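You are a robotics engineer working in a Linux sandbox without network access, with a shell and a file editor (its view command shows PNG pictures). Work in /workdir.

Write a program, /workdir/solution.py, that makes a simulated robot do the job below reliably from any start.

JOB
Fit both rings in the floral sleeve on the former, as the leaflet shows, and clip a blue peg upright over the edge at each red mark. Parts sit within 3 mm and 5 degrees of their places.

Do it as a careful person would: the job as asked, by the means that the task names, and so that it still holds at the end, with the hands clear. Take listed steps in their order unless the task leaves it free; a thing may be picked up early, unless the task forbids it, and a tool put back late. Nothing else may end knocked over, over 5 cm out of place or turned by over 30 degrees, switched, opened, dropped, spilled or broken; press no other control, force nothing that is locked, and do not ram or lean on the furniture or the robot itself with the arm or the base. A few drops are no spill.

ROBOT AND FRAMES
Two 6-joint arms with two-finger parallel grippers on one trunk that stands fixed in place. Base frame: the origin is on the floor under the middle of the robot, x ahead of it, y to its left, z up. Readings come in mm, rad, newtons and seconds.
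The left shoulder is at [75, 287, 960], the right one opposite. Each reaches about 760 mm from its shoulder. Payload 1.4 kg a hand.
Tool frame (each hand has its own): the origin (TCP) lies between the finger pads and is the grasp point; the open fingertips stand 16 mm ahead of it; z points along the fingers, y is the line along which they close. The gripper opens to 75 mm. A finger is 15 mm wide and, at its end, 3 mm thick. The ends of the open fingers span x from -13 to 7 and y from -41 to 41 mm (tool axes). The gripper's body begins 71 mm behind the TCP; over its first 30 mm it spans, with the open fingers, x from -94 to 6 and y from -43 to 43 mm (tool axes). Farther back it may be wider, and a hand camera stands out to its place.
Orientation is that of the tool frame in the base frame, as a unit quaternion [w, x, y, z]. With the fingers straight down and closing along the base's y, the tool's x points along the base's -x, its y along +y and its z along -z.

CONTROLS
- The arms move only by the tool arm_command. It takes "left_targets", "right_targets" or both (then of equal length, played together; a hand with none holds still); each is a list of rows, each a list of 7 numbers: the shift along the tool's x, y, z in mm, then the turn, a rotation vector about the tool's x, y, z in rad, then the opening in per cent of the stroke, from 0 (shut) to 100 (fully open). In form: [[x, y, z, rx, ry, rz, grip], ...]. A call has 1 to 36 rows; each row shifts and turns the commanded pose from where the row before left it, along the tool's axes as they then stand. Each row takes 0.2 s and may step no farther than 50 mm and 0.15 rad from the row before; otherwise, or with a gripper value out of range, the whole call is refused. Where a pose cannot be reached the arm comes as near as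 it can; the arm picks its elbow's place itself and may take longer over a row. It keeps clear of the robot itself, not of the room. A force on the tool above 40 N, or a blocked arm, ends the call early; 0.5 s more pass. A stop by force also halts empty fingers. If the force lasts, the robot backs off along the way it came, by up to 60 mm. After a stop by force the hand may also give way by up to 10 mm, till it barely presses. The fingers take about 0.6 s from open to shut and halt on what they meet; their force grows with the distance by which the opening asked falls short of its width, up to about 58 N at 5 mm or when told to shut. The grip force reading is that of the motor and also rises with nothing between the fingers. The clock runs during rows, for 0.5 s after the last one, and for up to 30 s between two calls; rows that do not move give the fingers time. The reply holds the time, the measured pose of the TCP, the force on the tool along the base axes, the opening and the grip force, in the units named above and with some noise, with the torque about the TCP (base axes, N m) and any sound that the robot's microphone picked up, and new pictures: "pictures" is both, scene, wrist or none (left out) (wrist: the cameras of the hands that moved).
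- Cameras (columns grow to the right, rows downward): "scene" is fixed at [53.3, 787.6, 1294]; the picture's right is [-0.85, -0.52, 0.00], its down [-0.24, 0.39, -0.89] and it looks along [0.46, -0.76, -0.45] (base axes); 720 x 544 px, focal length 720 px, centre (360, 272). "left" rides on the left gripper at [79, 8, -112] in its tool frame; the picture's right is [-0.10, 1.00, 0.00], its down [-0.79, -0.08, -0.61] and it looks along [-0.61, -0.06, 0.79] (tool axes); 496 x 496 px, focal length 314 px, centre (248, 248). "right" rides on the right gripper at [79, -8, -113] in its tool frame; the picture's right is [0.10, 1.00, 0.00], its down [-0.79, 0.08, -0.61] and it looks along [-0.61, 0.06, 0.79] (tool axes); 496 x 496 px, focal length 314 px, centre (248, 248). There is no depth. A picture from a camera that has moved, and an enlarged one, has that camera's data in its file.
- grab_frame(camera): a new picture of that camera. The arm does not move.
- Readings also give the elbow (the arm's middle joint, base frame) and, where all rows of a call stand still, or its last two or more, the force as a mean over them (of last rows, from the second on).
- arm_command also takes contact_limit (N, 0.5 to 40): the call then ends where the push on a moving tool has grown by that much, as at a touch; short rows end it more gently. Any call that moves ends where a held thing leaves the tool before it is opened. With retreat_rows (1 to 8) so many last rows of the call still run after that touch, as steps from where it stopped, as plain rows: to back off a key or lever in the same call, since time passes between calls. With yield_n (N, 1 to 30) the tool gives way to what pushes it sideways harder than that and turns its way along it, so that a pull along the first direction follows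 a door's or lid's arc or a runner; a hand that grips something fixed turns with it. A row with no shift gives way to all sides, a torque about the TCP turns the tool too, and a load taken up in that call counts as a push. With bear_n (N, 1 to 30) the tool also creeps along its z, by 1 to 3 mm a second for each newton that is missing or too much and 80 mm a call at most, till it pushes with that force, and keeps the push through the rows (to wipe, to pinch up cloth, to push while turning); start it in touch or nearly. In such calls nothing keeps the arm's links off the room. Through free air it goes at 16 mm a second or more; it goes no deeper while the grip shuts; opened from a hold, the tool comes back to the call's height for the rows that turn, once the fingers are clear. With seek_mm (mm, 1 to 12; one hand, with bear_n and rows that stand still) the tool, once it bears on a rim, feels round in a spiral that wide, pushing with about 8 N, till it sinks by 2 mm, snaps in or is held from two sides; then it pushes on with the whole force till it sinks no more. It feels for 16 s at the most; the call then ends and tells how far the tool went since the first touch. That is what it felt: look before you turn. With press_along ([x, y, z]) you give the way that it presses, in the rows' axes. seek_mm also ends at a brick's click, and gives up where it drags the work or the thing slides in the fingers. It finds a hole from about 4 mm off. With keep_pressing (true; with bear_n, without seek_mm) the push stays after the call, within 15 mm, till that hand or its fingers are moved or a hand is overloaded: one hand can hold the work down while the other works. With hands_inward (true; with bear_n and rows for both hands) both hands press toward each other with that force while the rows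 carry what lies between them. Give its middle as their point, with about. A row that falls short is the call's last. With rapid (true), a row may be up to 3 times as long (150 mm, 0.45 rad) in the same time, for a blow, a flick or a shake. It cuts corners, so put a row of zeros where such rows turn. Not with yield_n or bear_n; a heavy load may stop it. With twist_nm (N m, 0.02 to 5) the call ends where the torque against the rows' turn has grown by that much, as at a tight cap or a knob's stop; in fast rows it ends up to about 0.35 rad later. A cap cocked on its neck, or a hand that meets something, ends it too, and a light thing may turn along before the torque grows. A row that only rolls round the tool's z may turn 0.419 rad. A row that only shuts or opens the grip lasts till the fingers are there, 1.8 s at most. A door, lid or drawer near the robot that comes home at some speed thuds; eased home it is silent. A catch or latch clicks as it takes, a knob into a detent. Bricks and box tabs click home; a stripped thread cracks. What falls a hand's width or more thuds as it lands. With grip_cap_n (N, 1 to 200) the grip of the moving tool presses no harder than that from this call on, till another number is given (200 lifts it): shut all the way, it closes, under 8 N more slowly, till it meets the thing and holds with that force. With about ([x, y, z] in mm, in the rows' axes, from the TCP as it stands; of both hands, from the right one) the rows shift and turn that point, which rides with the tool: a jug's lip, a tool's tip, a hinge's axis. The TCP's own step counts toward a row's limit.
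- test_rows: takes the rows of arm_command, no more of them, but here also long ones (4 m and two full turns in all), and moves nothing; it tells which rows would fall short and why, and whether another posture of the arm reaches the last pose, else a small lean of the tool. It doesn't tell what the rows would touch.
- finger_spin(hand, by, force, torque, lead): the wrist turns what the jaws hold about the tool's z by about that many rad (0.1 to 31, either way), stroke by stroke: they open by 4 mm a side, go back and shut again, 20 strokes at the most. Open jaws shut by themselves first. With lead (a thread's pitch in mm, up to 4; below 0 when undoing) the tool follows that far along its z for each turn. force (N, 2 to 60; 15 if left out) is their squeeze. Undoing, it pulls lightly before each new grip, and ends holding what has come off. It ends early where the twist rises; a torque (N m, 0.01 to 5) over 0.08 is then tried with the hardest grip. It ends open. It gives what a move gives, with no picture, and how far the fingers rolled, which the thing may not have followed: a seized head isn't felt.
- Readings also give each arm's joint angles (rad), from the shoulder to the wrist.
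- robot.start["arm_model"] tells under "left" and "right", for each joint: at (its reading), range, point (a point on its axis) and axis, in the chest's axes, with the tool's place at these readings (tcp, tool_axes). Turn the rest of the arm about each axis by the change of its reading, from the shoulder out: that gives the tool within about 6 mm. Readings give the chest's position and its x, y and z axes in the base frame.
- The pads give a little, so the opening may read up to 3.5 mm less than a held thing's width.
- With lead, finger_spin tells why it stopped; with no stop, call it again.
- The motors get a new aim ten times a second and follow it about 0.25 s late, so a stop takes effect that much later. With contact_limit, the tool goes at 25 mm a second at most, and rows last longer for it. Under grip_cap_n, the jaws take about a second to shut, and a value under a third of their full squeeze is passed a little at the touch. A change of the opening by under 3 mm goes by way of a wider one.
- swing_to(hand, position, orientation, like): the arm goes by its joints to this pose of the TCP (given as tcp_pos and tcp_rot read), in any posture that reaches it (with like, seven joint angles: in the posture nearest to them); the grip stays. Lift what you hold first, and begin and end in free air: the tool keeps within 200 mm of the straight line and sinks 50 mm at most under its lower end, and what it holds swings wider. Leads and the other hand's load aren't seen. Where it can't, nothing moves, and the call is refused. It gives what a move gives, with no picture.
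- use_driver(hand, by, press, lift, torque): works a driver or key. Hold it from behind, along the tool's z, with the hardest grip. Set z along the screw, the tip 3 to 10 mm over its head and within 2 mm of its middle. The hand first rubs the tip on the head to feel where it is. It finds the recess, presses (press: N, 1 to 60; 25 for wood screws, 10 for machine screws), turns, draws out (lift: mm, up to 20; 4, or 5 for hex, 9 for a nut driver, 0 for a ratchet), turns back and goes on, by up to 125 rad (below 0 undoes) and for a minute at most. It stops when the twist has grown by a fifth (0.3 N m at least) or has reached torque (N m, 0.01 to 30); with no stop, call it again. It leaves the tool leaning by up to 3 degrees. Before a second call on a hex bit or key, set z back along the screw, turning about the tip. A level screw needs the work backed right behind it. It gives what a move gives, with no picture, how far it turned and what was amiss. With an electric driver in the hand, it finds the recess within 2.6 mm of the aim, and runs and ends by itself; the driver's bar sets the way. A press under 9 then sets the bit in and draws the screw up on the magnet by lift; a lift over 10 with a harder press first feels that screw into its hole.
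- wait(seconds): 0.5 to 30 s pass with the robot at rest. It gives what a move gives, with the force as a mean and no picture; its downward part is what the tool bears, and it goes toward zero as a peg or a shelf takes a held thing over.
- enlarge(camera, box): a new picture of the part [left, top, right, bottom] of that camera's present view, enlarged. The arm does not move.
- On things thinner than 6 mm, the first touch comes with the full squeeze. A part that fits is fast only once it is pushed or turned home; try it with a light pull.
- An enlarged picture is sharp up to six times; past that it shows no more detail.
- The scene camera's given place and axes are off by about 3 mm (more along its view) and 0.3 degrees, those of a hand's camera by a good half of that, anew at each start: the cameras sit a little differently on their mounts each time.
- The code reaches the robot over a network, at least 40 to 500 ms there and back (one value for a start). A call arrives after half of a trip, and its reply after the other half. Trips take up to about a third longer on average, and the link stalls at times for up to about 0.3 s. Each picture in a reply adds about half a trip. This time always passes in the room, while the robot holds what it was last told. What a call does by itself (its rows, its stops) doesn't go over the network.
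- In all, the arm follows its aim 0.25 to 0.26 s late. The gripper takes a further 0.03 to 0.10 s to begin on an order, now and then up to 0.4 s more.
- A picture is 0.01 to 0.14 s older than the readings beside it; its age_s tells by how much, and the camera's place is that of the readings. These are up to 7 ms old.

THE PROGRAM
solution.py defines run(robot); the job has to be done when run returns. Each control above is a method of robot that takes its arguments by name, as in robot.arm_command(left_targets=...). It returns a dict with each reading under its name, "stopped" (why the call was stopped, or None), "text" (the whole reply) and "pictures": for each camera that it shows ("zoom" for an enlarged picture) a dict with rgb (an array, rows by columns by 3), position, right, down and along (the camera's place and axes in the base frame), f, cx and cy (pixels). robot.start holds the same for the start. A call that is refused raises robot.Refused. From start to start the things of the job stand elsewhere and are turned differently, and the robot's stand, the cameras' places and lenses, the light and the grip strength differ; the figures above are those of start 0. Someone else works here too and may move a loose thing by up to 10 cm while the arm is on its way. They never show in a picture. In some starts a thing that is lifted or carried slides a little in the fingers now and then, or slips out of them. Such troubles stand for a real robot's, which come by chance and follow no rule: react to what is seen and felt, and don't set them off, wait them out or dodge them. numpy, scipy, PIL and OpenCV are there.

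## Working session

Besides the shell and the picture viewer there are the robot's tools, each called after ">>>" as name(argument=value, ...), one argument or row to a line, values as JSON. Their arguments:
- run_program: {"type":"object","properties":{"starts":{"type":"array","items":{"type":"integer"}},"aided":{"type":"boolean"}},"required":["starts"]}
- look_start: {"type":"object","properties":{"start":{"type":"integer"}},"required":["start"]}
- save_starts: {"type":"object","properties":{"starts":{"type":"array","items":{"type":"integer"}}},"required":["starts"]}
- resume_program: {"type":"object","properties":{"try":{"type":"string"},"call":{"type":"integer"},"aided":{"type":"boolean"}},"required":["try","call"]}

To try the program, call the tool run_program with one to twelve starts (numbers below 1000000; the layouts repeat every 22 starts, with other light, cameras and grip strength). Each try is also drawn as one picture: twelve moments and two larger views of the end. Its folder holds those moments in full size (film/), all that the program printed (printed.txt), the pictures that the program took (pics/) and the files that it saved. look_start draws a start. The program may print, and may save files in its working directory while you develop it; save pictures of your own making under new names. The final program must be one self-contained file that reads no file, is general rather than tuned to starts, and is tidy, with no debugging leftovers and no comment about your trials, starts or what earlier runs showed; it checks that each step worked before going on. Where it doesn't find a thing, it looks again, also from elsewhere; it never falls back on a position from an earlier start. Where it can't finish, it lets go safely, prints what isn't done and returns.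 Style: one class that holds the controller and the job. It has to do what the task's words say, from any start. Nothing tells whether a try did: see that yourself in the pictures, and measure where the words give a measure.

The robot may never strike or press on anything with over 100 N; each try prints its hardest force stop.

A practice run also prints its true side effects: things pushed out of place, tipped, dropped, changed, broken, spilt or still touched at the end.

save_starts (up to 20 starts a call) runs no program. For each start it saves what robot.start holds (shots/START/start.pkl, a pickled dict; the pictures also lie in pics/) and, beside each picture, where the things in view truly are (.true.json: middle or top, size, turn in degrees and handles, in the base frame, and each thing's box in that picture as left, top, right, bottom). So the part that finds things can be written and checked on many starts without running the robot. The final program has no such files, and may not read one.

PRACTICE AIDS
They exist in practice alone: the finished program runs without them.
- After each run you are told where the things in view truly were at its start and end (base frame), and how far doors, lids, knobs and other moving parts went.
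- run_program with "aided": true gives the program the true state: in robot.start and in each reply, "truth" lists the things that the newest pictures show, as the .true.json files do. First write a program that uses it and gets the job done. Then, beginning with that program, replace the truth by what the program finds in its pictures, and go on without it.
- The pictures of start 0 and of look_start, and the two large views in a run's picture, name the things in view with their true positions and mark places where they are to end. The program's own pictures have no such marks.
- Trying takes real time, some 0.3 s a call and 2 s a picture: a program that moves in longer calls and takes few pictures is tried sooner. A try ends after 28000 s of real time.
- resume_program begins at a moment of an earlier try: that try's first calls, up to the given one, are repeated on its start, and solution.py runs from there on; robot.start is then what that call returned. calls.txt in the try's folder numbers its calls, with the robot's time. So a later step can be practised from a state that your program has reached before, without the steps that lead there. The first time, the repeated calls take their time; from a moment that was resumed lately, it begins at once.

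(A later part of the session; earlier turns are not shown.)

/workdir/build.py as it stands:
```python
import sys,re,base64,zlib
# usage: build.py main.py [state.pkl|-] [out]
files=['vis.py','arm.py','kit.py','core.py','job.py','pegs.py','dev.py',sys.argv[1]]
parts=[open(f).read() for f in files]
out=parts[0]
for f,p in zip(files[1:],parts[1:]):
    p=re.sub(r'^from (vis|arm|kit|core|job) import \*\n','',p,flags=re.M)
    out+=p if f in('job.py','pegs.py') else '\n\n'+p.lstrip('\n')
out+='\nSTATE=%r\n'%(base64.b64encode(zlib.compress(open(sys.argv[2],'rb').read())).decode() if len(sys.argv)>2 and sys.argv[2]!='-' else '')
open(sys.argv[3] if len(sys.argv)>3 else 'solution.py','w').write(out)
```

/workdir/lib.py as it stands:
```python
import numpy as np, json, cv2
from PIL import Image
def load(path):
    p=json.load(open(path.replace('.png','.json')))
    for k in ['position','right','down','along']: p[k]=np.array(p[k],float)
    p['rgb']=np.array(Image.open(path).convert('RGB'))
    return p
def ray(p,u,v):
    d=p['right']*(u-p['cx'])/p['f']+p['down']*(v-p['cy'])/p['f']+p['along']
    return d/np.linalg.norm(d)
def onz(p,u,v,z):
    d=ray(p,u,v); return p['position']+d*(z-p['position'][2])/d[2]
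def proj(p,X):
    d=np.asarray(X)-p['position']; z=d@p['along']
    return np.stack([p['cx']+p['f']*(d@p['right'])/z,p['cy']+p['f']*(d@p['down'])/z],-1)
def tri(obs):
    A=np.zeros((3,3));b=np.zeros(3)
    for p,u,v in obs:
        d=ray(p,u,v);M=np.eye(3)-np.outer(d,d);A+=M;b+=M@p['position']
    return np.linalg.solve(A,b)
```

```bash
cd /workdir && cat dry.py; cat replay.py; cat mm.py; ls runs | tail -30; ls start0 start0/pics
```

```text
from replay import *
S=load_solution(); from sol import *
import pickle
S.FRICTION*=0
LAY=[(634,40),(684,40),(634,-10),(634,-60),(684,-60),(534,-110),(584,-110),(684,-110)]
class Dry(Job):
    checks=True
    def __init__(s,lay,err=(0,0,0)):
        st=pickle.load(open('/workdir/shots/4/start.pkl','rb'))
        Job.__init__(s,Rec(start=st,count=0,Refused=KeyboardInterrupt)); s.board=pose([lay[0]+err[0],lay[1]+err[1],752+err[2]]); s.t=0; s.looks=0; s.next_width=6
    def survey(s):
        s.furnish(); s.world['sleeve']=thing(sleeve_solids(),pose(SLEEVE_REST))
        for h,y,hd in (('left',330,0),('right',-300,10)):
            s.swing(h,inverse(s.arms[h].chain,pose([330, y, BOARD_HEIGHT + 280], tool_axes(hd * DEG, 15 * DEG)))[0])
            s.learn(h,s.tool(h),np.zeros(3),doubt(1,1))
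        s.go('left', s.vantage('left', np.array([-40, 0, 40.0]), 0, 480))
    def debug(s,*a):
        if a[0] not in ('peg error','lower','placed','peg placed','eased','grip'): print(f'[{s.t:.0f}]',*[round(float(x),1) if isinstance(x,(float,np.floating)) else x for x in a])
    def debug_settled(s,*a): pass
    def play(s,hand,aims,**o):
        a=s.arms[hand]; n=0
        for q in aims:
            e=offset(forward(a.chain,q)[0],forward(a.chain,a.q)[0]); n+=max(1,np.ceil(np.linalg.norm(e[3:])/0.148)); a.play=np.clip(a.play+(q-a.q)/PLAY,-1,1); a.q=a.aim=q
        s.t+=0.2*n+0.9; s.robot.count+=1
        s.readings[hand+'_grip_width']=a.grip*.75 or s.grabbed(hand)
    def grabbed(s,hand):
        a=s.arms[hand]
        if a.held is not None: return s.width(hand)
        c=apply(s.tool(hand),CORNER)
        if np.hypot(*c[:2])<50: return 17.4
        d={n:gap(thing([block(c,(1,1,1))],np.eye(4)),i) for n,i in s.world.items() if isinstance(n,int)}
        if d and min(d.values())<6: return 6.0
        return 38.6 if hand=='right' else (1.8 if c[2]<50 else 0.6)
    def swing(s,hand,q): s.arms[hand].q=s.arms[hand].aim=q
    def look(s,hand,*a,**k):
        s.looks+=1; s.t+=1.2
        for i in list(s.world.values())+[x.load for x in s.arms.values() if x.load]: i.seen,i.share=300,1.0
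        return Rec(good=True)
    def confirm(s,hand,name,*a):
        p=s.world[name].pose; s.world[name].pose=pose(Z*HOME[name],yaw=yaw_of(p)); Job.confirm(s,hand,name,*a)
    def find_turn(s,hand):
        for n in('former','sleeve','spoked',*s.clipped.values()): s.world[n]=moved(s.world[n],pose(yaw=s.turning)@s.world[n].pose)
        s.turning=0
if __name__=='__main__':
  for lay in [LAY[int(k)] for k in sys.argv[1]]:
    print('=========',lay); j=Dry(lay); t0=time.process_time()
    j.run()
    print('time',j.t,'looks',j.looks,'calls',j.robot.count,'cpu',time.process_time()-t0)
import sys,pickle,subprocess,os,time
import numpy as np
def load_solution():
    open('/tmp/empty.py','w').write('')
    subprocess.run(['python3','build.py','/tmp/empty.py','-','/tmp/sol.py'],check=True)
    os.makedirs('/tmp/rp',exist_ok=True); cwd=os.getcwd(); os.chdir('/tmp/rp')
    sys.path.insert(0,'/tmp'); import sol
    return sol
from lib import load
def revive(S,path,start):
    count,d=pickle.load(open('/workdir/'+path,'rb'))
    j=S.Job.__new__(S.Job); vars(j).update(d); j.robot=S.Rec(count=count)
    st=pickle.load(open(f'/workdir/shots/{start}/start.pkl','rb'))
    for h,a in j.arms.items():
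        a.rows=[]; a.mount0=S.inv(S.forward(a.chain,a.chain.at)[0])@S.make_view(st['pictures'][h]).pose
    return j
def view_of(S,j,hand,path):
    v=S.make_view(load('/workdir/'+path)); a=j.arms[hand]
    a.q=S.inverse(a.chain,v.pose@S.inv(a.mount0))[0]
    return v
import sys,glob
from PIL import Image,ImageDraw
# usage: mm.py run cols scale numbers...   -> /tmp/m.png
run,cols,sc=sys.argv[1],int(sys.argv[2]),float(sys.argv[3])
fs=[glob.glob(f'/workdir/runs/{run}/L{int(n):03d}_*.jpg')[0] for n in sys.argv[4:]]
ims=[Image.open(f).convert('RGB') for f in fs]
ims=[i.resize((int(i.width*sc),int(i.height*sc)),Image.LANCZOS) for i in ims]
w=max(i.width for i in ims);h=max(i.height for i in ims)
m=Image.new('RGB',(w*cols,h*((len(ims)+cols-1)//cols)))
for k,i in enumerate(ims):
    ImageDraw.Draw(i).text((3,3),fs[k][-10:-4],fill=(255,255,0)); m.paste(i,((k%cols)*w,(k//cols)*h))
m.save('/tmp/m.png')
015_start4
016_start4
017_start4
018_start0
018_start4
019_start0
020_start0
021_start0
021_start1
021_start2
021_start3
021_start4
021_start9
022_start0
023_start0
024_start0
024_start1
024_start11
024_start13
024_start14
024_start16
024_start17
024_start2
024_start3
024_start4
024_start8
024_start9
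025_start0
025_start17
025_start4
start0:
pics

start0/pics:
000_left.json
000_left.png
000_right.json
000_right.png
000_scene.json
000_scene.png
```

View /workdir/start0/pics/000_scene.png

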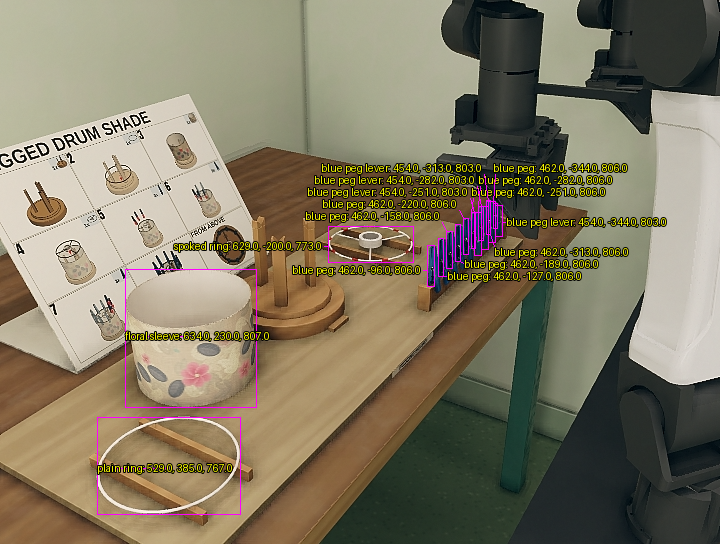

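```bash
cd /workdir && ls runs/024_start1 | grep -v '^L' | head -40; ls runs/024_start1/film; grep -n '#####\|peg placed\|TROUBLE\|placed' runs/024_start1/log.txt | head -120; cat runs/024_start1/printed.txt | tail
```

```text
calls.txt
film
film.png
log.txt
pics
printed.txt
sends.txt
solution.py
state_131_before_fit_spoked_ring.pkl
state_165_before_turn_former.pkl
state_176_before_clip_peg.pkl
state_230_before_turn_former.pkl
state_242_before_clip_peg.pkl
state_296_before_clip_peg.pkl
state_331_before_turn_former.pkl
state_341_before_clip_peg.pkl
state_34_before_fit_sleeve.pkl
state_374_before_turn_former.pkl
state_387_before_clip_peg.pkl
state_415_before_clip_peg.pkl
state_452_before_turn_former.pkl
state_463_before_clip_peg.pkl
state_501_before_turn_former.pkl
state_516_before_clip_peg.pkl
state_560_before_clip_peg.pkl
state_6_before_fit_plain_ring.pkl
00_0s.png
01_38s.png
02_65s.png
03_102s.png
04_131s.png
05_181s.png
06_228s.png
07_321s.png
08_401s.png
09_563s.png
10_666s.png
11_772s.png
2:[0 t0] ##### survey
8:[6 t7] ##### fit_plain_ring
12:[12 t19] placed plain [-104.52  344.83   -8.  ] 0.0 288 1.0
33:[34 t46] placed plain [-0.2  -0.42  0.72] 0.05 217 0.99
35:[34 t46] ##### fit_sleeve
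37:[36 t50] placed sleeve [ -0.19 190.31 -22.  ] 0.0 321 0.96
60:[59 t74] placed sleeve [ 4.32 -1.94  2.73] 1.61 256 0.98
62:[60 t74] placed sleeve [ 4.37 -1.88  2.65] 1.63 256 0.99
63:[60 t74] TROUBLE the sleeve is not in its place
65:[64 t81] placed sleeve [ 4.61 -1.32  2.52] 1.77 272 0.94
88:[94 t110] placed sleeve [ 4.25 -1.81  2.98] 1.61 256 0.99
90:[95 t110] placed sleeve [ 4.31 -1.76  2.87] 1.64 256 0.99
91:[95 t110] TROUBLE the sleeve is not in its place
93:[99 t116] placed sleeve [ 4.57 -1.01  2.57] 1.78 274 0.92
120:[131 t147] placed sleeve [ 0.11 -1.2   1.07] 0.36 263 0.99
122:[131 t147] ##### fit_spoked_ring
153:[165 t187] placed spoked [-0.02  0.12  0.35] 0.1 343 0.81
156:[165 t187] ##### turn_former right 2 2.97
171:[176 t206] placed spoked [ 0.16 -0.32  0.05] 0.16 273 0.81
172:[176 t206] placed sleeve [-0.16 -0.01 -0.35] 0.66 272 0.9
174:[176 t206] ##### clip_peg right 4
213:[212 t254] placed spoked [-0.14 -0.22  0.19] 0.46 181 0.93
214:[212 t254] placed sleeve [-0.73 -0.62 -0.12] 0.47 78 0.9
215:[212 t254] peg placed 4 [ 0.96  0.17 -3.42] [-0.12  1.77  1.74] 93 0.86
233:[230 t271] placed spoked [-0.15 -0.15  0.33] 0.48 150 0.97
234:[230 t271] placed sleeve [-0.72 -0.81  0.04] 0.43 70 0.89
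235:[230 t271] peg placed 4 [ 0.91 -0.02 -1.04] [0.02 1.2  2.5 ] 75 0.97
237:[230 t271] ##### turn_former left 2 2.18
246:[242 t292] placed spoked [-0.29 -0.3   0.55] 0.09 365 0.88
247:[242 t292] placed sleeve [-0.38 -0.78 -0.02] 0.17 297 0.93
249:[242 t292] ##### clip_peg right 5
282:[274 t338] placed spoked [-0.21 -0.18  0.5 ] 0.42 156 0.94
283:[274 t338] placed sleeve [-0.47 -0.52  0.18] 0.7 68 0.88
284:[274 t338] peg placed 5 [ 1.06  0.1  -2.44] [-0.23  1.45  0.22] 70 0.84
302:[296 t359] placed spoked [ 0.08 -0.17  0.52] 0.33 127 0.91
303:[296 t359] placed sleeve [-0.84 -0.16  0.22] 0.56 62 0.89
304:[296 t359] peg placed 5 [ 0.59 -0.63 -0.48] [-0.16  1.19  1.69] 72 0.93
306:[296 t359] ##### clip_peg right 6
342:[331 t403] placed spoked [-0.21 -0.11  0.53] 0.09 205 0.93
343:[331 t403] placed sleeve [-0.31 -0.61  0.25] 0.48 74 0.89
344:[331 t403] peg placed 6 [ 0.94  0.8  -0.13] [0.57 1.59 0.57] 87 0.91
346:[331 t403] ##### turn_former right 0 2.97
362:[341 t419] placed spoked [-0.29  0.27  0.47] 0.03 196 0.73
363:[341 t419] placed sleeve [-1.03  0.12  0.77] 0.26 210 0.95
365:[341 t419] ##### clip_peg right 7
400:[374 t464] placed spoked [-0.15 -0.02  0.11] 0.22 153 0.95
401:[374 t464] placed sleeve [-1.02 -0.54  0.55] 0.37 59 0.81
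402:[374 t464] peg placed 7 [ 1.02 -0.39  0.25] [-0.21  1.48  1.65] 84 0.95
404:[374 t464] ##### turn_former left 0 2.18
413:[387 t487] placed spoked [0.03 0.3  0.16] 0.27 336 0.83
414:[387 t487] placed sleeve [-1.19 -0.59  0.76] 0.26 259 0.91
416:[387 t487] ##### clip_peg right 8
441:[415 t527] placed spoked [-0.06 -0.09  0.16] 0.24 171 0.85
442:[415 t527] placed sleeve [-1.56 -0.27  0.9 ] 0.48 66 0.89
443:[415 t527] peg placed 8 [ 1.09 -0.53 -0.87] [-0.37  1.64  0.71] 78 0.83
445:[415 t527] ##### clip_peg right 0
480:[452 t572] placed spoked [-0.13  0.12  0.32] 0.46 192 0.91
481:[452 t572] placed sleeve [-1.11 -0.04  1.4 ] 0.58 69 0.87
482:[452 t572] peg placed 0 [1.35 0.49 0.71] [-0.62  1.49  1.56] 86 0.98
484:[452 t572] ##### turn_former right 1 2.97
500:[463 t588] placed spoked [ 0.54 -0.06  0.33] 0.64 197 0.79
501:[463 t588] placed sleeve [-0.98  1.06  1.9 ] 0.85 216 0.93
503:[463 t588] ##### clip_peg right 1
543:[501 t637] placed spoked [0.47 0.05 0.26] 0.82 159 0.95
544:[501 t637] placed sleeve [-1.25  0.79  2.38] 0.97 63 0.9
545:[501 t637] peg placed 1 [ 1.4  -0.24  0.65] [-0.2   1.57  1.12] 91 0.91
547:[501 t637] ##### turn_former left 1 2.18
556:[516 t661] placed spoked [ 0.78 -0.01  0.4 ] 0.76 239 0.82
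557:[516 t661] placed sleeve [-0.44  0.65  2.39] 0.64 220 0.91
559:[516 t661] ##### clip_peg right 2
600:[560 t720] placed spoked [ 0.55 -0.74  0.5 ] 0.66 131 0.94
601:[560 t720] placed sleeve [-0.72  0.51  3.2 ] 1.34 60 0.93
602:[560 t720] peg placed 2 [ 1.37 -1.52  0.7 ] [-0.72  1.19  0.64] 64 0.92
604:[560 t720] ##### clip_peg right 3
635:[592 t765] placed spoked [ 0.34 -0.62  0.54] 0.6 161 0.89
636:[592 t765] placed sleeve [-1.05  0.91  3.44] 1.28 62 0.77
637:[592 t765] peg placed 3 [ 1.55  1.   -0.85] [-0.04  1.49  1.84] 76 0.88
640:[595 t771] placed sleeve [-0.67  0.06  3.57] 1.32 222 0.9
641:[595 t771] placed spoked [ 0.69 -0.17  0.61] 0.66 233 0.81
642:[595 t771] peg placed 4 [1.13 1.14 3.05] [ 0.75  1.04 -0.79] 45 0.96
643:[595 t771] peg placed 5 [1.23 0.41 3.14] [0.18 0.66 2.26] 64 0.88
644:[595 t771] peg placed 6 [0.19 1.79 0.13] [-0.53  0.74  0.37] 51 0.78
645:[595 t771] peg placed 7 [0.43 0.3  2.61] [ 0.92  2.51 -0.42] 63 0.79
646:[595 t771] peg placed 8 [0.87 0.43 1.08] [-0.52  1.25 -2.07] 41 0.8
647:[595 t771] peg placed 0 [1.49 0.28 1.08] [1.22 0.59 0.85] 30 0.93
648:[595 t771] peg placed 1 [1.29 0.95 1.68] [-0.65  1.59 -2.46] 67 0.87
649:[595 t771] peg placed 2 [ 1.42 -0.32  0.14] [-1.01  1.54  0.59] 53 0.83
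650:[595 t771] peg placed 3 [ 1.43  1.38 -0.99] [-0.14  1.4   2.14] 43 0.93
fit_sleeve: the sleeve is not in its place
fit_sleeve: the sleeve is not in its place
Not done: the sleeve is not in its place; the peg at mark 5 sits amiss; the peg at mark 6 sits amiss.
```

View /workdir/runs/024_start1/film.png

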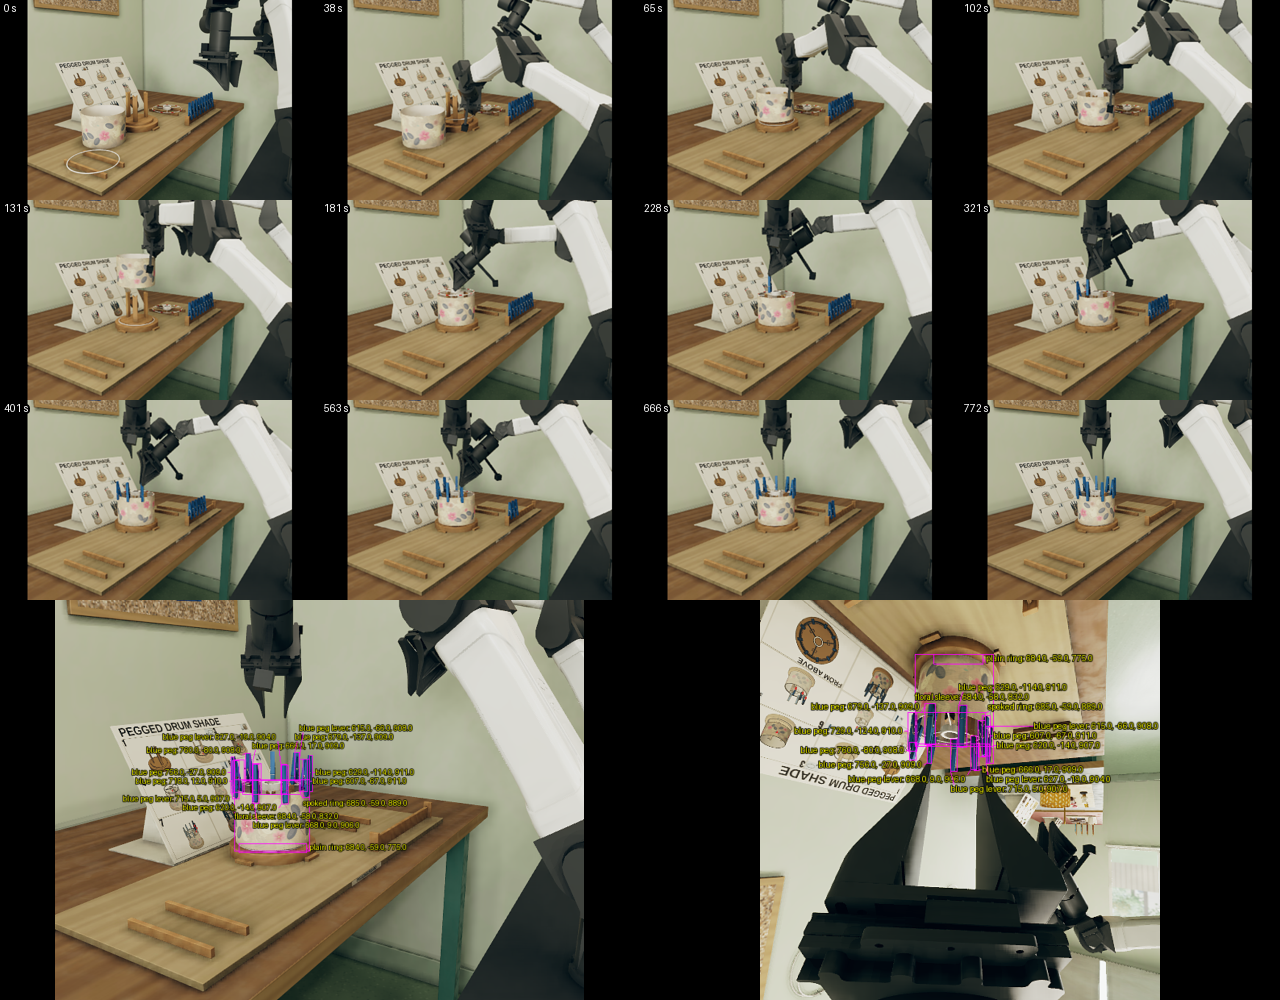

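```bash
cd /workdir && cat creep2.py; python3 creep2.py 2>&1 | tail -80; cat shots/0/pics/000_scene.true.json | head -80
```

```text
from replay import *
S=load_solution(); from sol import *
import glob,re
run,start=sys.argv[1],int(sys.argv[2])
R=f'runs/{run}'
states=sorted((int(re.search(r'state_(\d+)_',f).group(1)),f) for f in glob.glob(f'/workdir/{R}/state_*'))
log=open(f'/workdir/{R}/log.txt').read()
T={int(a):(int(b),h) for a,b,h in re.findall(r'\[(\d+) t(\d+)\]   L\d+([lr])',log)}
W={}
for a,b in re.findall(r'\[(\d+) t\d+\] (peg \w+.*|turned)',log): W[int(a)]=b
zooms=sorted(int(f[-12:-9]) for f in glob.glob(f'/workdir/{R}/pics/*_zoom.png'))
calls=[int(l.split()[0]) for l in open(f'/workdir/{R}/calls.txt') if 'enlarge' in l]; P=dict(zip(calls,zooms))
last=0; prev=None
def patch(v,cam,az,z0,z1,fo):
    a=az+np.arange(-16,16,0.25)/75; z=np.arange(z0,z1,0.25)
    pts=(75*spoke(a))[None]+Z*z[:,None,None]+fo
    px=project(v,cam,pts).astype(np.float32)
    if px.min()<0 or px.max()>495: return None
    return cv2.remap(v.channels[...,0]+v.channels[...,1],px,None,cv2.INTER_CUBIC)
def shift(a,b):
    if a is None or b is None: return np.array([np.nan]*2)
    f=lambda x: x-cv2.GaussianBlur(x,(0,0),12)
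    m=cv2.matchTemplate(f(b),f(a)[24:-24,24:-24],cv2.TM_CCOEFF_NORMED); y,x=np.unravel_index(m.argmax(),m.shape)
    if m.max()<.75 or min(x,y)==0 or max(x,y)==48: return np.array([np.nan]*2)
    s=lambda l,c,r:0.5*(r-l)/(2*c-l-r)
    return np.array([x-24+s(*m[y,x-1:x+2]),y-24+s(*m[y-1:y+2,x])])*0.25
for n,f in states:
    if 'peg' not in f and 'turn' not in f: last=n; continue
    j=revive(S,f[9:],start); print('--',f.split('/')[-1]); ref=None
    for k in [k for k in calls if last<k<=n]:
        t,h=T[k]; hand='left' if h=='l' else 'right'
        v=view_of(S,j,hand,f'{R}/pics/{P[k]:03d}_zoom.png'); cam=j.camera(hand).pose
        az=bearing(cam[:3,3]); ps=[patch(v,cam,az+d*DEG,72,108,0) for d in (-35,0,35)]
        ref=ref or ps
        print(k,t,h,*[shift(a,b).round(2) for a,b in zip(ref,ps)],W.get(k,'')[:60])
    last=n
Traceback (most recent call last):
  File "/workdir/creep2.py", line 4, in <module>
    run,start=sys.argv[1],int(sys.argv[2])
              ~~~~~~~~^^^
IndexError: list index out of range
{"time_s": 0.0, "things": [{"name": "plain ring", "centre": [529.0, 385.0, 767.0], "size": [146.0, 146.0, 3.0], "yaw": -90.0, "tilt": 0, "foot_top_z": [766.0, 769.0], "box": [97, 417, 240, 514]}, {"name": "floral sleeve", "centre": [634.0, 230.0, 807.0], "size": [150.0, 150.0, 110.0], "yaw": -90.0, "tilt": 0, "foot_top_z": [752.0, 862.0], "box": [125, 269, 256, 407]}, {"name": "spoked ring", "centre": [629.0, -200.0, 773.0], "size": [146.0, 146.0, 14.0], "yaw": -90.0, "tilt": 0, "foot_top_z": [766.0, 780.0], "box": [328, 226, 413, 262]}, {"name": "blue peg", "centre": [462.0, -96.0, 806.0], "size": [73.0, 6.0, 9.0], "yaw": 0.0, "tilt": 90, "foot_top_z": [769.0, 842.0], "box": [427, 245, 434, 286]}, {"name": "blue peg", "centre": [462.0, -127.0, 806.0], "size": [73.0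, 6.0, 9.0], "yaw": 0.0, "tilt": 90, "foot_top_z": [769.0, 842.0], "box": [438, 238, 443, 276]}, {"name": "blue peg", "centre": [462.0, -158.0, 806.0], "size": [73.0, 6.0, 9.0], "yaw": 0.0, "tilt": 90, "foot_top_z": [769.0, 842.0], "box": [446, 231, 452, 268]}, {"name": "blue peg", "centre": [462.0, -189.0, 806.0], "size": [73.0, 6.0, 9.0], "yaw": 0.0, "tilt": 90, "foot_top_z": [769.0, 842.0], "box": [455, 224, 460, 261]}, {"name": "blue peg", "centre": [462.0, -220.0, 806.0], "size": [73.0, 6.0, 9.0], "yaw": 0.0, "tilt": 90, "foot_top_z": [769.0, 842.0], "box": [463, 218, 468, 254]}, {"name": "blue peg", "centre": [462.0, -251.0, 806.0], "size": [73.0, 6.0, 9.0], "yaw": 0.0, "tilt": 90, "foot_top_z": [769.0, 842.0], "box": [471, 212, 475, 248]}, {"name": "blue peg", "centre": [462.0, -282.0, 806.0], "size": [73.0, 6.0, 9.0], "yaw": 0.0, "tilt": 90, "foot_top_z": [769.0, 842.0], "box": [478, 206, 483, 240]}, {"name": "blue peg", "centre": [462.0, -313.0, 806.0], "size": [73.0, 6.0, 9.0], "yaw": 0.0, "tilt": 90, "foot_top_z": [769.0, 842.0], "box": [486, 200, 490, 234]}, {"name": "blue peg", "centre": [462.0, -344.0, 806.0], "size": [73.0, 6.0, 9.0], "yaw": 0.0, "tilt": 90, "foot_top_z": [769.0, 842.0], "box": [493, 203, 497, 228]}, {"name": "blue peg lever", "centre": [454.0, -344.0, 803.0], "moves": "turns", "axis": [0.0, 1.0, 0.0], "pivot": [459.0, -344.0, 809.0], "now": 9.7, "shut_open": [0.0, 15.0], "box": [495, 205, 502, 236]}, {"name": "blue peg lever", "centre": [454.0, -313.0, 803.0], "moves": "turns", "axis": [0.0, 1.0, 0.0], "pivot": [459.0, -313.0, 809.0], "now": 9.7, "shut_open": [0.0, 15.0], "box": [488, 201, 495, 242]}, {"name": "blue peg lever", "centre": [454.0, -282.0, 803.0], "moves": "turns", "axis": [0.0, 1.0, 0.0], "pivot": [459.0, -282.0, 809.0], "now":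 9.7, "shut_open": [0.0, 15.0], "box": [481, 206, 488, 249]}, {"name": "blue peg lever", "centre": [454.0, -251.0, 803.0], "moves": "turns", "axis": [0.0, 1.0, 0.0], "pivot": [459.0, -251.0, 809.0], "now": 9.7, "shut_open": [0.0, 15.0], "box": [474, 212, 481, 255]}]}
```

```bash
cd /workdir && sed -n 306,403p runs/024_start1/log.txt | cut -c1-170; sed -n 296,345p runs/024_start1/calls.txt | cut -c1-140
```

```text
[296 t359] ##### clip_peg right 6
[296 t359] fetch right 6 50.0 -80.0
[298 t367]   L107r sc0.76 [-0.6 -0.1 -0.4][ 0.   0.1 -0.2] board:96/0.95 6:46/0.98
[303 t372]    settled 4 [-1.2  0.1 -1.1] [0.  0.1 0.1]
[304 t373] grip 5.6 55.6
[307 t380]   L108r sc0.73 [-0.6  1.2  1.1][-0.1 -0.1 -0. ] board:195/0.86 former:105/0.88 sleeve:71/0.87 spoked:198/0.92 8:58/0.97 7:49/0.86
[307 t380]   L108r sc0.72 [ 0.2  0.8 -0.6][ 1.4  0.9 -0.8] load:68/0.91
[308 t380]   L109l sc0.69 [ 0.2  0.1 -0.3][-0.   0.   0.1] board:119/0.98 former:163/0.82 sleeve:203/0.91 spoked:319/0.82 8:71/0.85 7:57/0.95
[308 t380]   L109l sc0.71 [-0.7 -0.5  0.4][-0.7  0.6  1. ] load:52/0.92
[313 t386]    settled 4 [-0.3 -0.4 -0.5] [-0.2  0.1 -0.1]
[314 t386]   L110r sc0.73 [ 1.  -1.7 -1.2][-0.   0.2 -0.2] board:189/0.87 former:107/0.85 sleeve:76/0.96 spoked:207/0.91 8:58/0.93 7:49/0.92
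[314 t386]   L110r sc0.71 [0.3 0.1 0. ][-0.1 -0.1 -0.1] load:67/0.94
[315 t386]   L111l sc0.70 [ 0.3  0.  -0.2][-0.  0.  0.] board:117/0.99 former:160/0.82 sleeve:205/0.91 spoked:321/0.84 8:71/0.85 7:58/0.95
[315 t386] SLID
[315 t386]   L111l sc0.80 [ 0.6 -0.3  0.5][-1.7 -1.   1.3] load:51/0.98
[315 t386] peg error 22 [-3.19  1.45 -0.32] [1.05 1.83 1.18]
[317 t390]    settled 2 [ 0.7  0.7 -1.9] [-0.2  0.1 -0.3]
[318 t390]   L112l sc0.71 [ 0.2  0.1 -0. ][-0.  0.  0.] board:117/0.99 former:169/0.83 sleeve:205/0.92 spoked:307/0.85 8:71/0.82 7:58/0.95
[318 t390]   L112l sc0.78 [-0.2 -0.2 -1. ][-0.2 -0.   0. ] load:52/0.98
[318 t390] peg error 22 [-0.76 -0.28  0.76] [0.35 0.05 0.31]
[320 t392]   L113r sc0.72 [ 0.5 -0.5  0.5][ 0.1 -0.1 -0.1] board:186/0.84 former:139/0.89 sleeve:90/0.91 spoked:218/0.89 8:53/0.94 7:36/0.94
[320 t392] SLID
[320 t392]   L113r sc0.66 [ 1.2  3.  -0.2][-0.5  2.3 -3.9] load:68/0.82
[321 t392]   L114l sc0.70 [ 0.2 -0.  -0. ][-0. -0.  0.] board:97/1.00 former:163/0.82 sleeve:188/0.90 spoked:272/0.83 8:71/0.85 7:58/0.95
[321 t392] SLID
[321 t392]   L114l sc0.77 [-1.7 -2.9  1. ][ 0.8 -2.8  3.5] load:42/0.95
[321 t392] peg error 0 [-0.75  0.03 -2.79] [ 0.02  0.13 -0.2 ]
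[322 t395]    settled 1 [0.5 0.4 0.1] [ 0.1 -0.2  0. ]
[323 t395]   L115l sc0.70 [0.2 0.  0.1][0. 0. 0.] board:99/1.00 former:163/0.82 sleeve:188/0.89 spoked:293/0.84 8:71/0.85 7:58/0.95
[323 t395]   L115l sc0.72 [-1.3 -0.   0.2][ 0.4  0.4 -0.5] load:43/0.91
[323 t395] peg error 0 [0.61 0.34 0.05] [-0.11 -0.33 -0.54]
[324 t398] eased 6.4 17.1
[325 t399] eased 8.2 8.6
[326 t400] eased 8.4 5.4
[330 t403]   L116l sc0.73 [-0.   0.2  0.2][ 0. -0.  0.] board:176/0.99 former:207/0.87 sleeve:253/0.93 spoked:326/0.86 8:72/0.86 7:58/0.95 6:56/0.96
[331 t403]   L117r sc0.72 [ 0.6 -1.   0.5][-0.1 -0.  -0.2] board:190/0.86 former:105/0.87 sleeve:74/0.89 spoked:205/0.93 8:58/0.93 7:59/0.93 6:87/0.91
[331 t403] placed spoked [-0.21 -0.11  0.53] 0.09 205 0.93
[331 t403] placed sleeve [-0.31 -0.61  0.25] 0.48 74 0.89
[331 t403] peg placed 6 [ 0.94  0.8  -0.13] [0.57 1.59 0.57] 87 0.91
[331 t403] === saved before_turn_former
[331 t403] ##### turn_former right 0 2.97
[331 t403] turn right 0 -115.9 170.0 58.0
[333 t408]   L118r sc0.66 [-0.6  0.2 -0.5][-0. -0.  0.] board:122/0.74 former:142/0.93 sleeve:172/0.94 spoked:245/0.76 8:47/0.77 7:14/0.64 6:45/0.93
[333 t408]    settled 0 [ 0.  -1.2 -1. ] [0.4 0.3 0.3]
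[336 t411]    settled 2 [-0.1  0.4 -0.1] [ 0.4  0.2 -0.2]
[337 t412] grip 17.7 55.9
[341 t419]   L119l sc0.70 [ 0.1 -0.1 -0.3][ 0.  -0.1 -0.1] board:116/0.99 former:247/0.91 sleeve:208/0.93 spoked:196/0.72
[341 t419]   L120l sc0.67 [ 0.1 -0.  -0.4][-0.  -0.1 -0. ] board:115/0.99 former:244/0.92 sleeve:226/0.88 spoked:200/0.65
[341 t419]   L121l sc0.57 [ 0.1 -0.1 -0.6][-0.  -0.1 -0.1] board:116/0.99 former:208/0.71 sleeve:227/0.89 spoked:208/0.45
[341 t419]   L122l sc0.61 [ 0.1 -0.1 -0.6][-0.  -0.1 -0.1] board:116/0.99 former:187/0.70 sleeve:210/0.95 spoked:195/0.55
[341 t419]   L123l sc0.64 [ 0.2 -0.1 -0.6][-0.  -0.1 -0.1] board:116/0.99 former:158/0.73 sleeve:206/0.96 spoked:174/0.59
[341 t419]   L124l sc0.54 [ 0.1 -0.2 -0.6][ 0.  -0.1 -0.1] board:116/0.99 former:236/0.56 sleeve:227/0.89 spoked:211/0.41
[341 t419]   L125l sc0.53 [ 0.  -0.2 -0.5][ 0.  -0.1 -0.1] board:116/0.99 former:265/0.57 sleeve:218/0.90 spoked:220/0.40
[341 t419]   L126l sc0.63 [ 0.1 -0.2 -0.4][ 0.  -0.1 -0.1] board:115/0.99 former:186/0.73 sleeve:209/0.95 spoked:219/0.60
[341 t419]   L127l sc0.70 [-0.   0.1 -0.3][ 0.  -0.1 -0.1] board:116/0.99 former:245/0.91 sleeve:210/0.95 spoked:196/0.73 8:58/0.79 7:52/0.90 6:45/0.84
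[341 t419] turned former [1.57 1.74 0.  ] 169.8 169.61
[341 t419] placed spoked [-0.29  0.27  0.47] 0.03 196 0.73
[341 t419] placed sleeve [-1.03  0.12  0.77] 0.26 210 0.95
[341 t419] === saved before_clip_peg
[341 t419] ##### clip_peg right 7
[341 t419] fetch right 5 58.0 -80.0
[343 t429]   L128r sc0.74 [-0.3 -0.3  0.3][-0.2  0.1 -0.1] board:135/0.93 5:42/1.00
[345 t432]    settled 1 [-1.3 -0.1 -0.9] [ 0.1 -0.1  0.4]
[346 t433] grip 5.6 56.0
[349 t440]   L129r sc0.76 [ 0.6 -0.6  0.9][-0.  -0.1 -0.1] board:24/1.00 former:74/0.88 sleeve:60/0.98 spoked:163/0.96 8:60/1.00 7:47/0.96 6:47/0.98
[349 t440]   L129r sc0.69 [ 1.1  0.9 -0.2][ 1.9 -1.  -0.4] load:56/0.84
[350 t440]   L130l sc0.71 [ 0.  -0.1 -0.3][ 0.  -0.1  0. ] board:77/1.00 former:235/0.89 sleeve:202/1.00 spoked:284/0.84 8:58/0.81 7:52/0.92 6:41/0.85
[350 t440]   L130l sc0.73 [ 0.3 -0.3  0.7][-0.6  0.9  0.7] load:52/0.94
[353 t444]    settled 2 [ 0.5  0.6 -0.3] [ 0.2 -0.1 -0.1]
[354 t444]   L131r sc0.75 [ 0.5 -0.1 -0.3][ 0.1  0.1 -0. ] board:24/1.00 former:79/0.82 sleeve:65/0.92 spoked:170/0.94 8:60/0.98 7:47/0.98 6:48/0.98
[354 t444]   L131r sc0.67 [-0.   0.2 -0.4][ 0.1 -0.  -0.1] load:62/0.85
[355 t444]   L132l sc0.70 [ 0.1 -0.1 -0.2][ 0. -0.  0.] board:68/1.00 former:236/0.88 sleeve:191/0.98 spoked:271/0.82 8:57/0.79 7:52/0.90 6:45/0.87
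[355 t444]   L132l sc0.74 [ 0.2 -0.1  0.2][-0.2  0.1  0.2] load:50/0.90
[355 t444] peg error 22 [-0.5  -0.77  0.  ] [-0.08  0.12  0.14]
[357 t448]   L133r sc0.72 [ 0.2  0.3 -0.1][0.1 0.  0. ] board:31/1.00 former:156/0.79 sleeve:86/0.92 spoked:210/0.90 8:48/0.98 7:40/0.93 6:43/0.98
[357 t448]   L133r sc0.65 [ 0.1  0.2 -0.2][ 0.1 -0.  -0. ] load:59/0.85
[358 t448]   L134l sc0.70 [ 0.   0.1 -0. ][ 0. -0.  0.] board:33/1.00 former:187/0.91 sleeve:149/0.99 spoked:158/0.73 8:51/0.82 7:52/0.90 6:45/0.82
[358 t448]   L134l sc0.74 [-0.6 -0.5  0.2][-0.1  0.1  0.2] load:43/0.98
[358 t448] peg error 0 [-0.51  0.05 -3.22] [0.31 0.21 0.28]
[361 t452]    settled 3 [-0.3  0.8 -0.3] [ 0.1 -0.1  0.2]
[362 t452]   L135l sc0.70 [0.1 0.  0.1][ 0. -0.  0.] board:37/1.00 former:194/0.89 sleeve:152/0.99 spoked:165/0.74 8:49/0.82 7:52/0.90 6:47/0.79
[362 t452]   L135l sc0.74 [ 0.8 -0.6  0.4][-0.1 -0.1  0.1] load:44/0.95
[362 t452] peg error 0 [-0.62 -1.23  0.56] [-0.14  0.17  0.02]
[364 t455]    settled 2 [0.6 0.3 0.3] [-0.1 -0.2  0.1]
[365 t455]   L136r sc0.72 [0.1 0.9 0.8][ 0.1 -0.1  0.1] board:31/1.00 former:144/0.78 sleeve:82/0.95 spoked:205/0.90 8:48/0.98 7:40/0.97 6:46/0.98
[365 t455]   L136r sc0.60 [-0.1  0.4 -0.4][ 0.1  0.  -0.1] load:66/0.80
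[366 t455]   L137l sc0.70 [0.1 0.  0. ][ 0. -0.  0.] board:36/1.00 former:195/0.90 sleeve:151/0.99 spoked:167/0.72 8:51/0.80 7:52/0.90 6:46/0.83
[366 t455]   L137l sc0.76 [-0.2 -0.4  0.3][-0.1  0.   0.1] load:43/0.98
[366 t455] peg error 0 [ 0.48 -0.32  0.44] [ 0.04  0.17 -0.18]
[367 t458] eased 5.7 17.0
[368 t460] eased 7.6 9.3
[369 t461] eased 7.8 6.1
[373 t464]   L138l sc0.73 [ 0.   0.3 -0.1][-0.  0.  0.] board:172/1.00 former:286/0.90 sleeve:231/0.96 spoked:278/0.85 8:47/0.77 7:51/0.92 6:46/0.83 5:60/0.93
[374 t464]   L139r sc0.74 [ 0.4 -0.3  0.6][ 0. -0. -0.] board:23/1.00 former:69/0.88 sleeve:59/0.81 spoked:153/0.95 8:61/1.00 7:47/0.96 6:56/0.96 5:84/0.95
[374 t464] placed spoked [-0.15 -0.02  0.11] 0.22 153 0.95
[374 t464] placed sleeve [-1.02 -0.54  0.55] 0.37 59 0.81
[374 t464] peg placed 7 [ 1.02 -0.39  0.25] [-0.21  1.48  1.65] 84 0.95
[374 t464] === saved before_turn_former
296 360.4 s grab_frame
297 367.0 s arm_command
298 367.0 s grab_frame
299 368.6 s arm_command
300 369.4 s arm_command
301 370.1 s arm_command
302 370.9 s arm_command
303 371.7 s arm_command
304 372.7 s arm_command
305 373.9 s arm_command
306 380.3 s arm_command
307 380.3 s grab_frame
308 381.3 s enlarge
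309 383.1 s arm_command
310 383.9 s arm_command
311 384.6 s arm_command
312 385.4 s arm_command
313 386.2 s arm_command
314 386.3 s grab_frame
315 387.0 s enlarge
316 388.9 s arm_command
317 389.7 s arm_command
318 389.7 s enlarge
319 392.4 s arm_command
320 392.4 s grab_frame
321 393.4 s enlarge
322 395.2 s arm_command
323 395.3 s enlarge
324 397.6 s arm_command
325 398.8 s arm_command
326 400.2 s arm_command
327 401.2 s arm_command
328 402.1 s arm_command
329 403.4 s arm_command
330 403.4 s enlarge
331 404.4 s grab_frame
332 407.6 s arm_command
333 407.7 s grab_frame
334 409.9 s arm_command
335 410.7 s arm_command
336 411.4 s arm_command
337 412.4 s arm_command
338 416.9 s arm_command
339 417.9 s arm_command
340 419.1 s arm_command
341 419.1 s enlarge
342 429.3 s arm_command
343 429.3 s grab_frame
344 430.9 s arm_command
345 431.7 s arm_command
```

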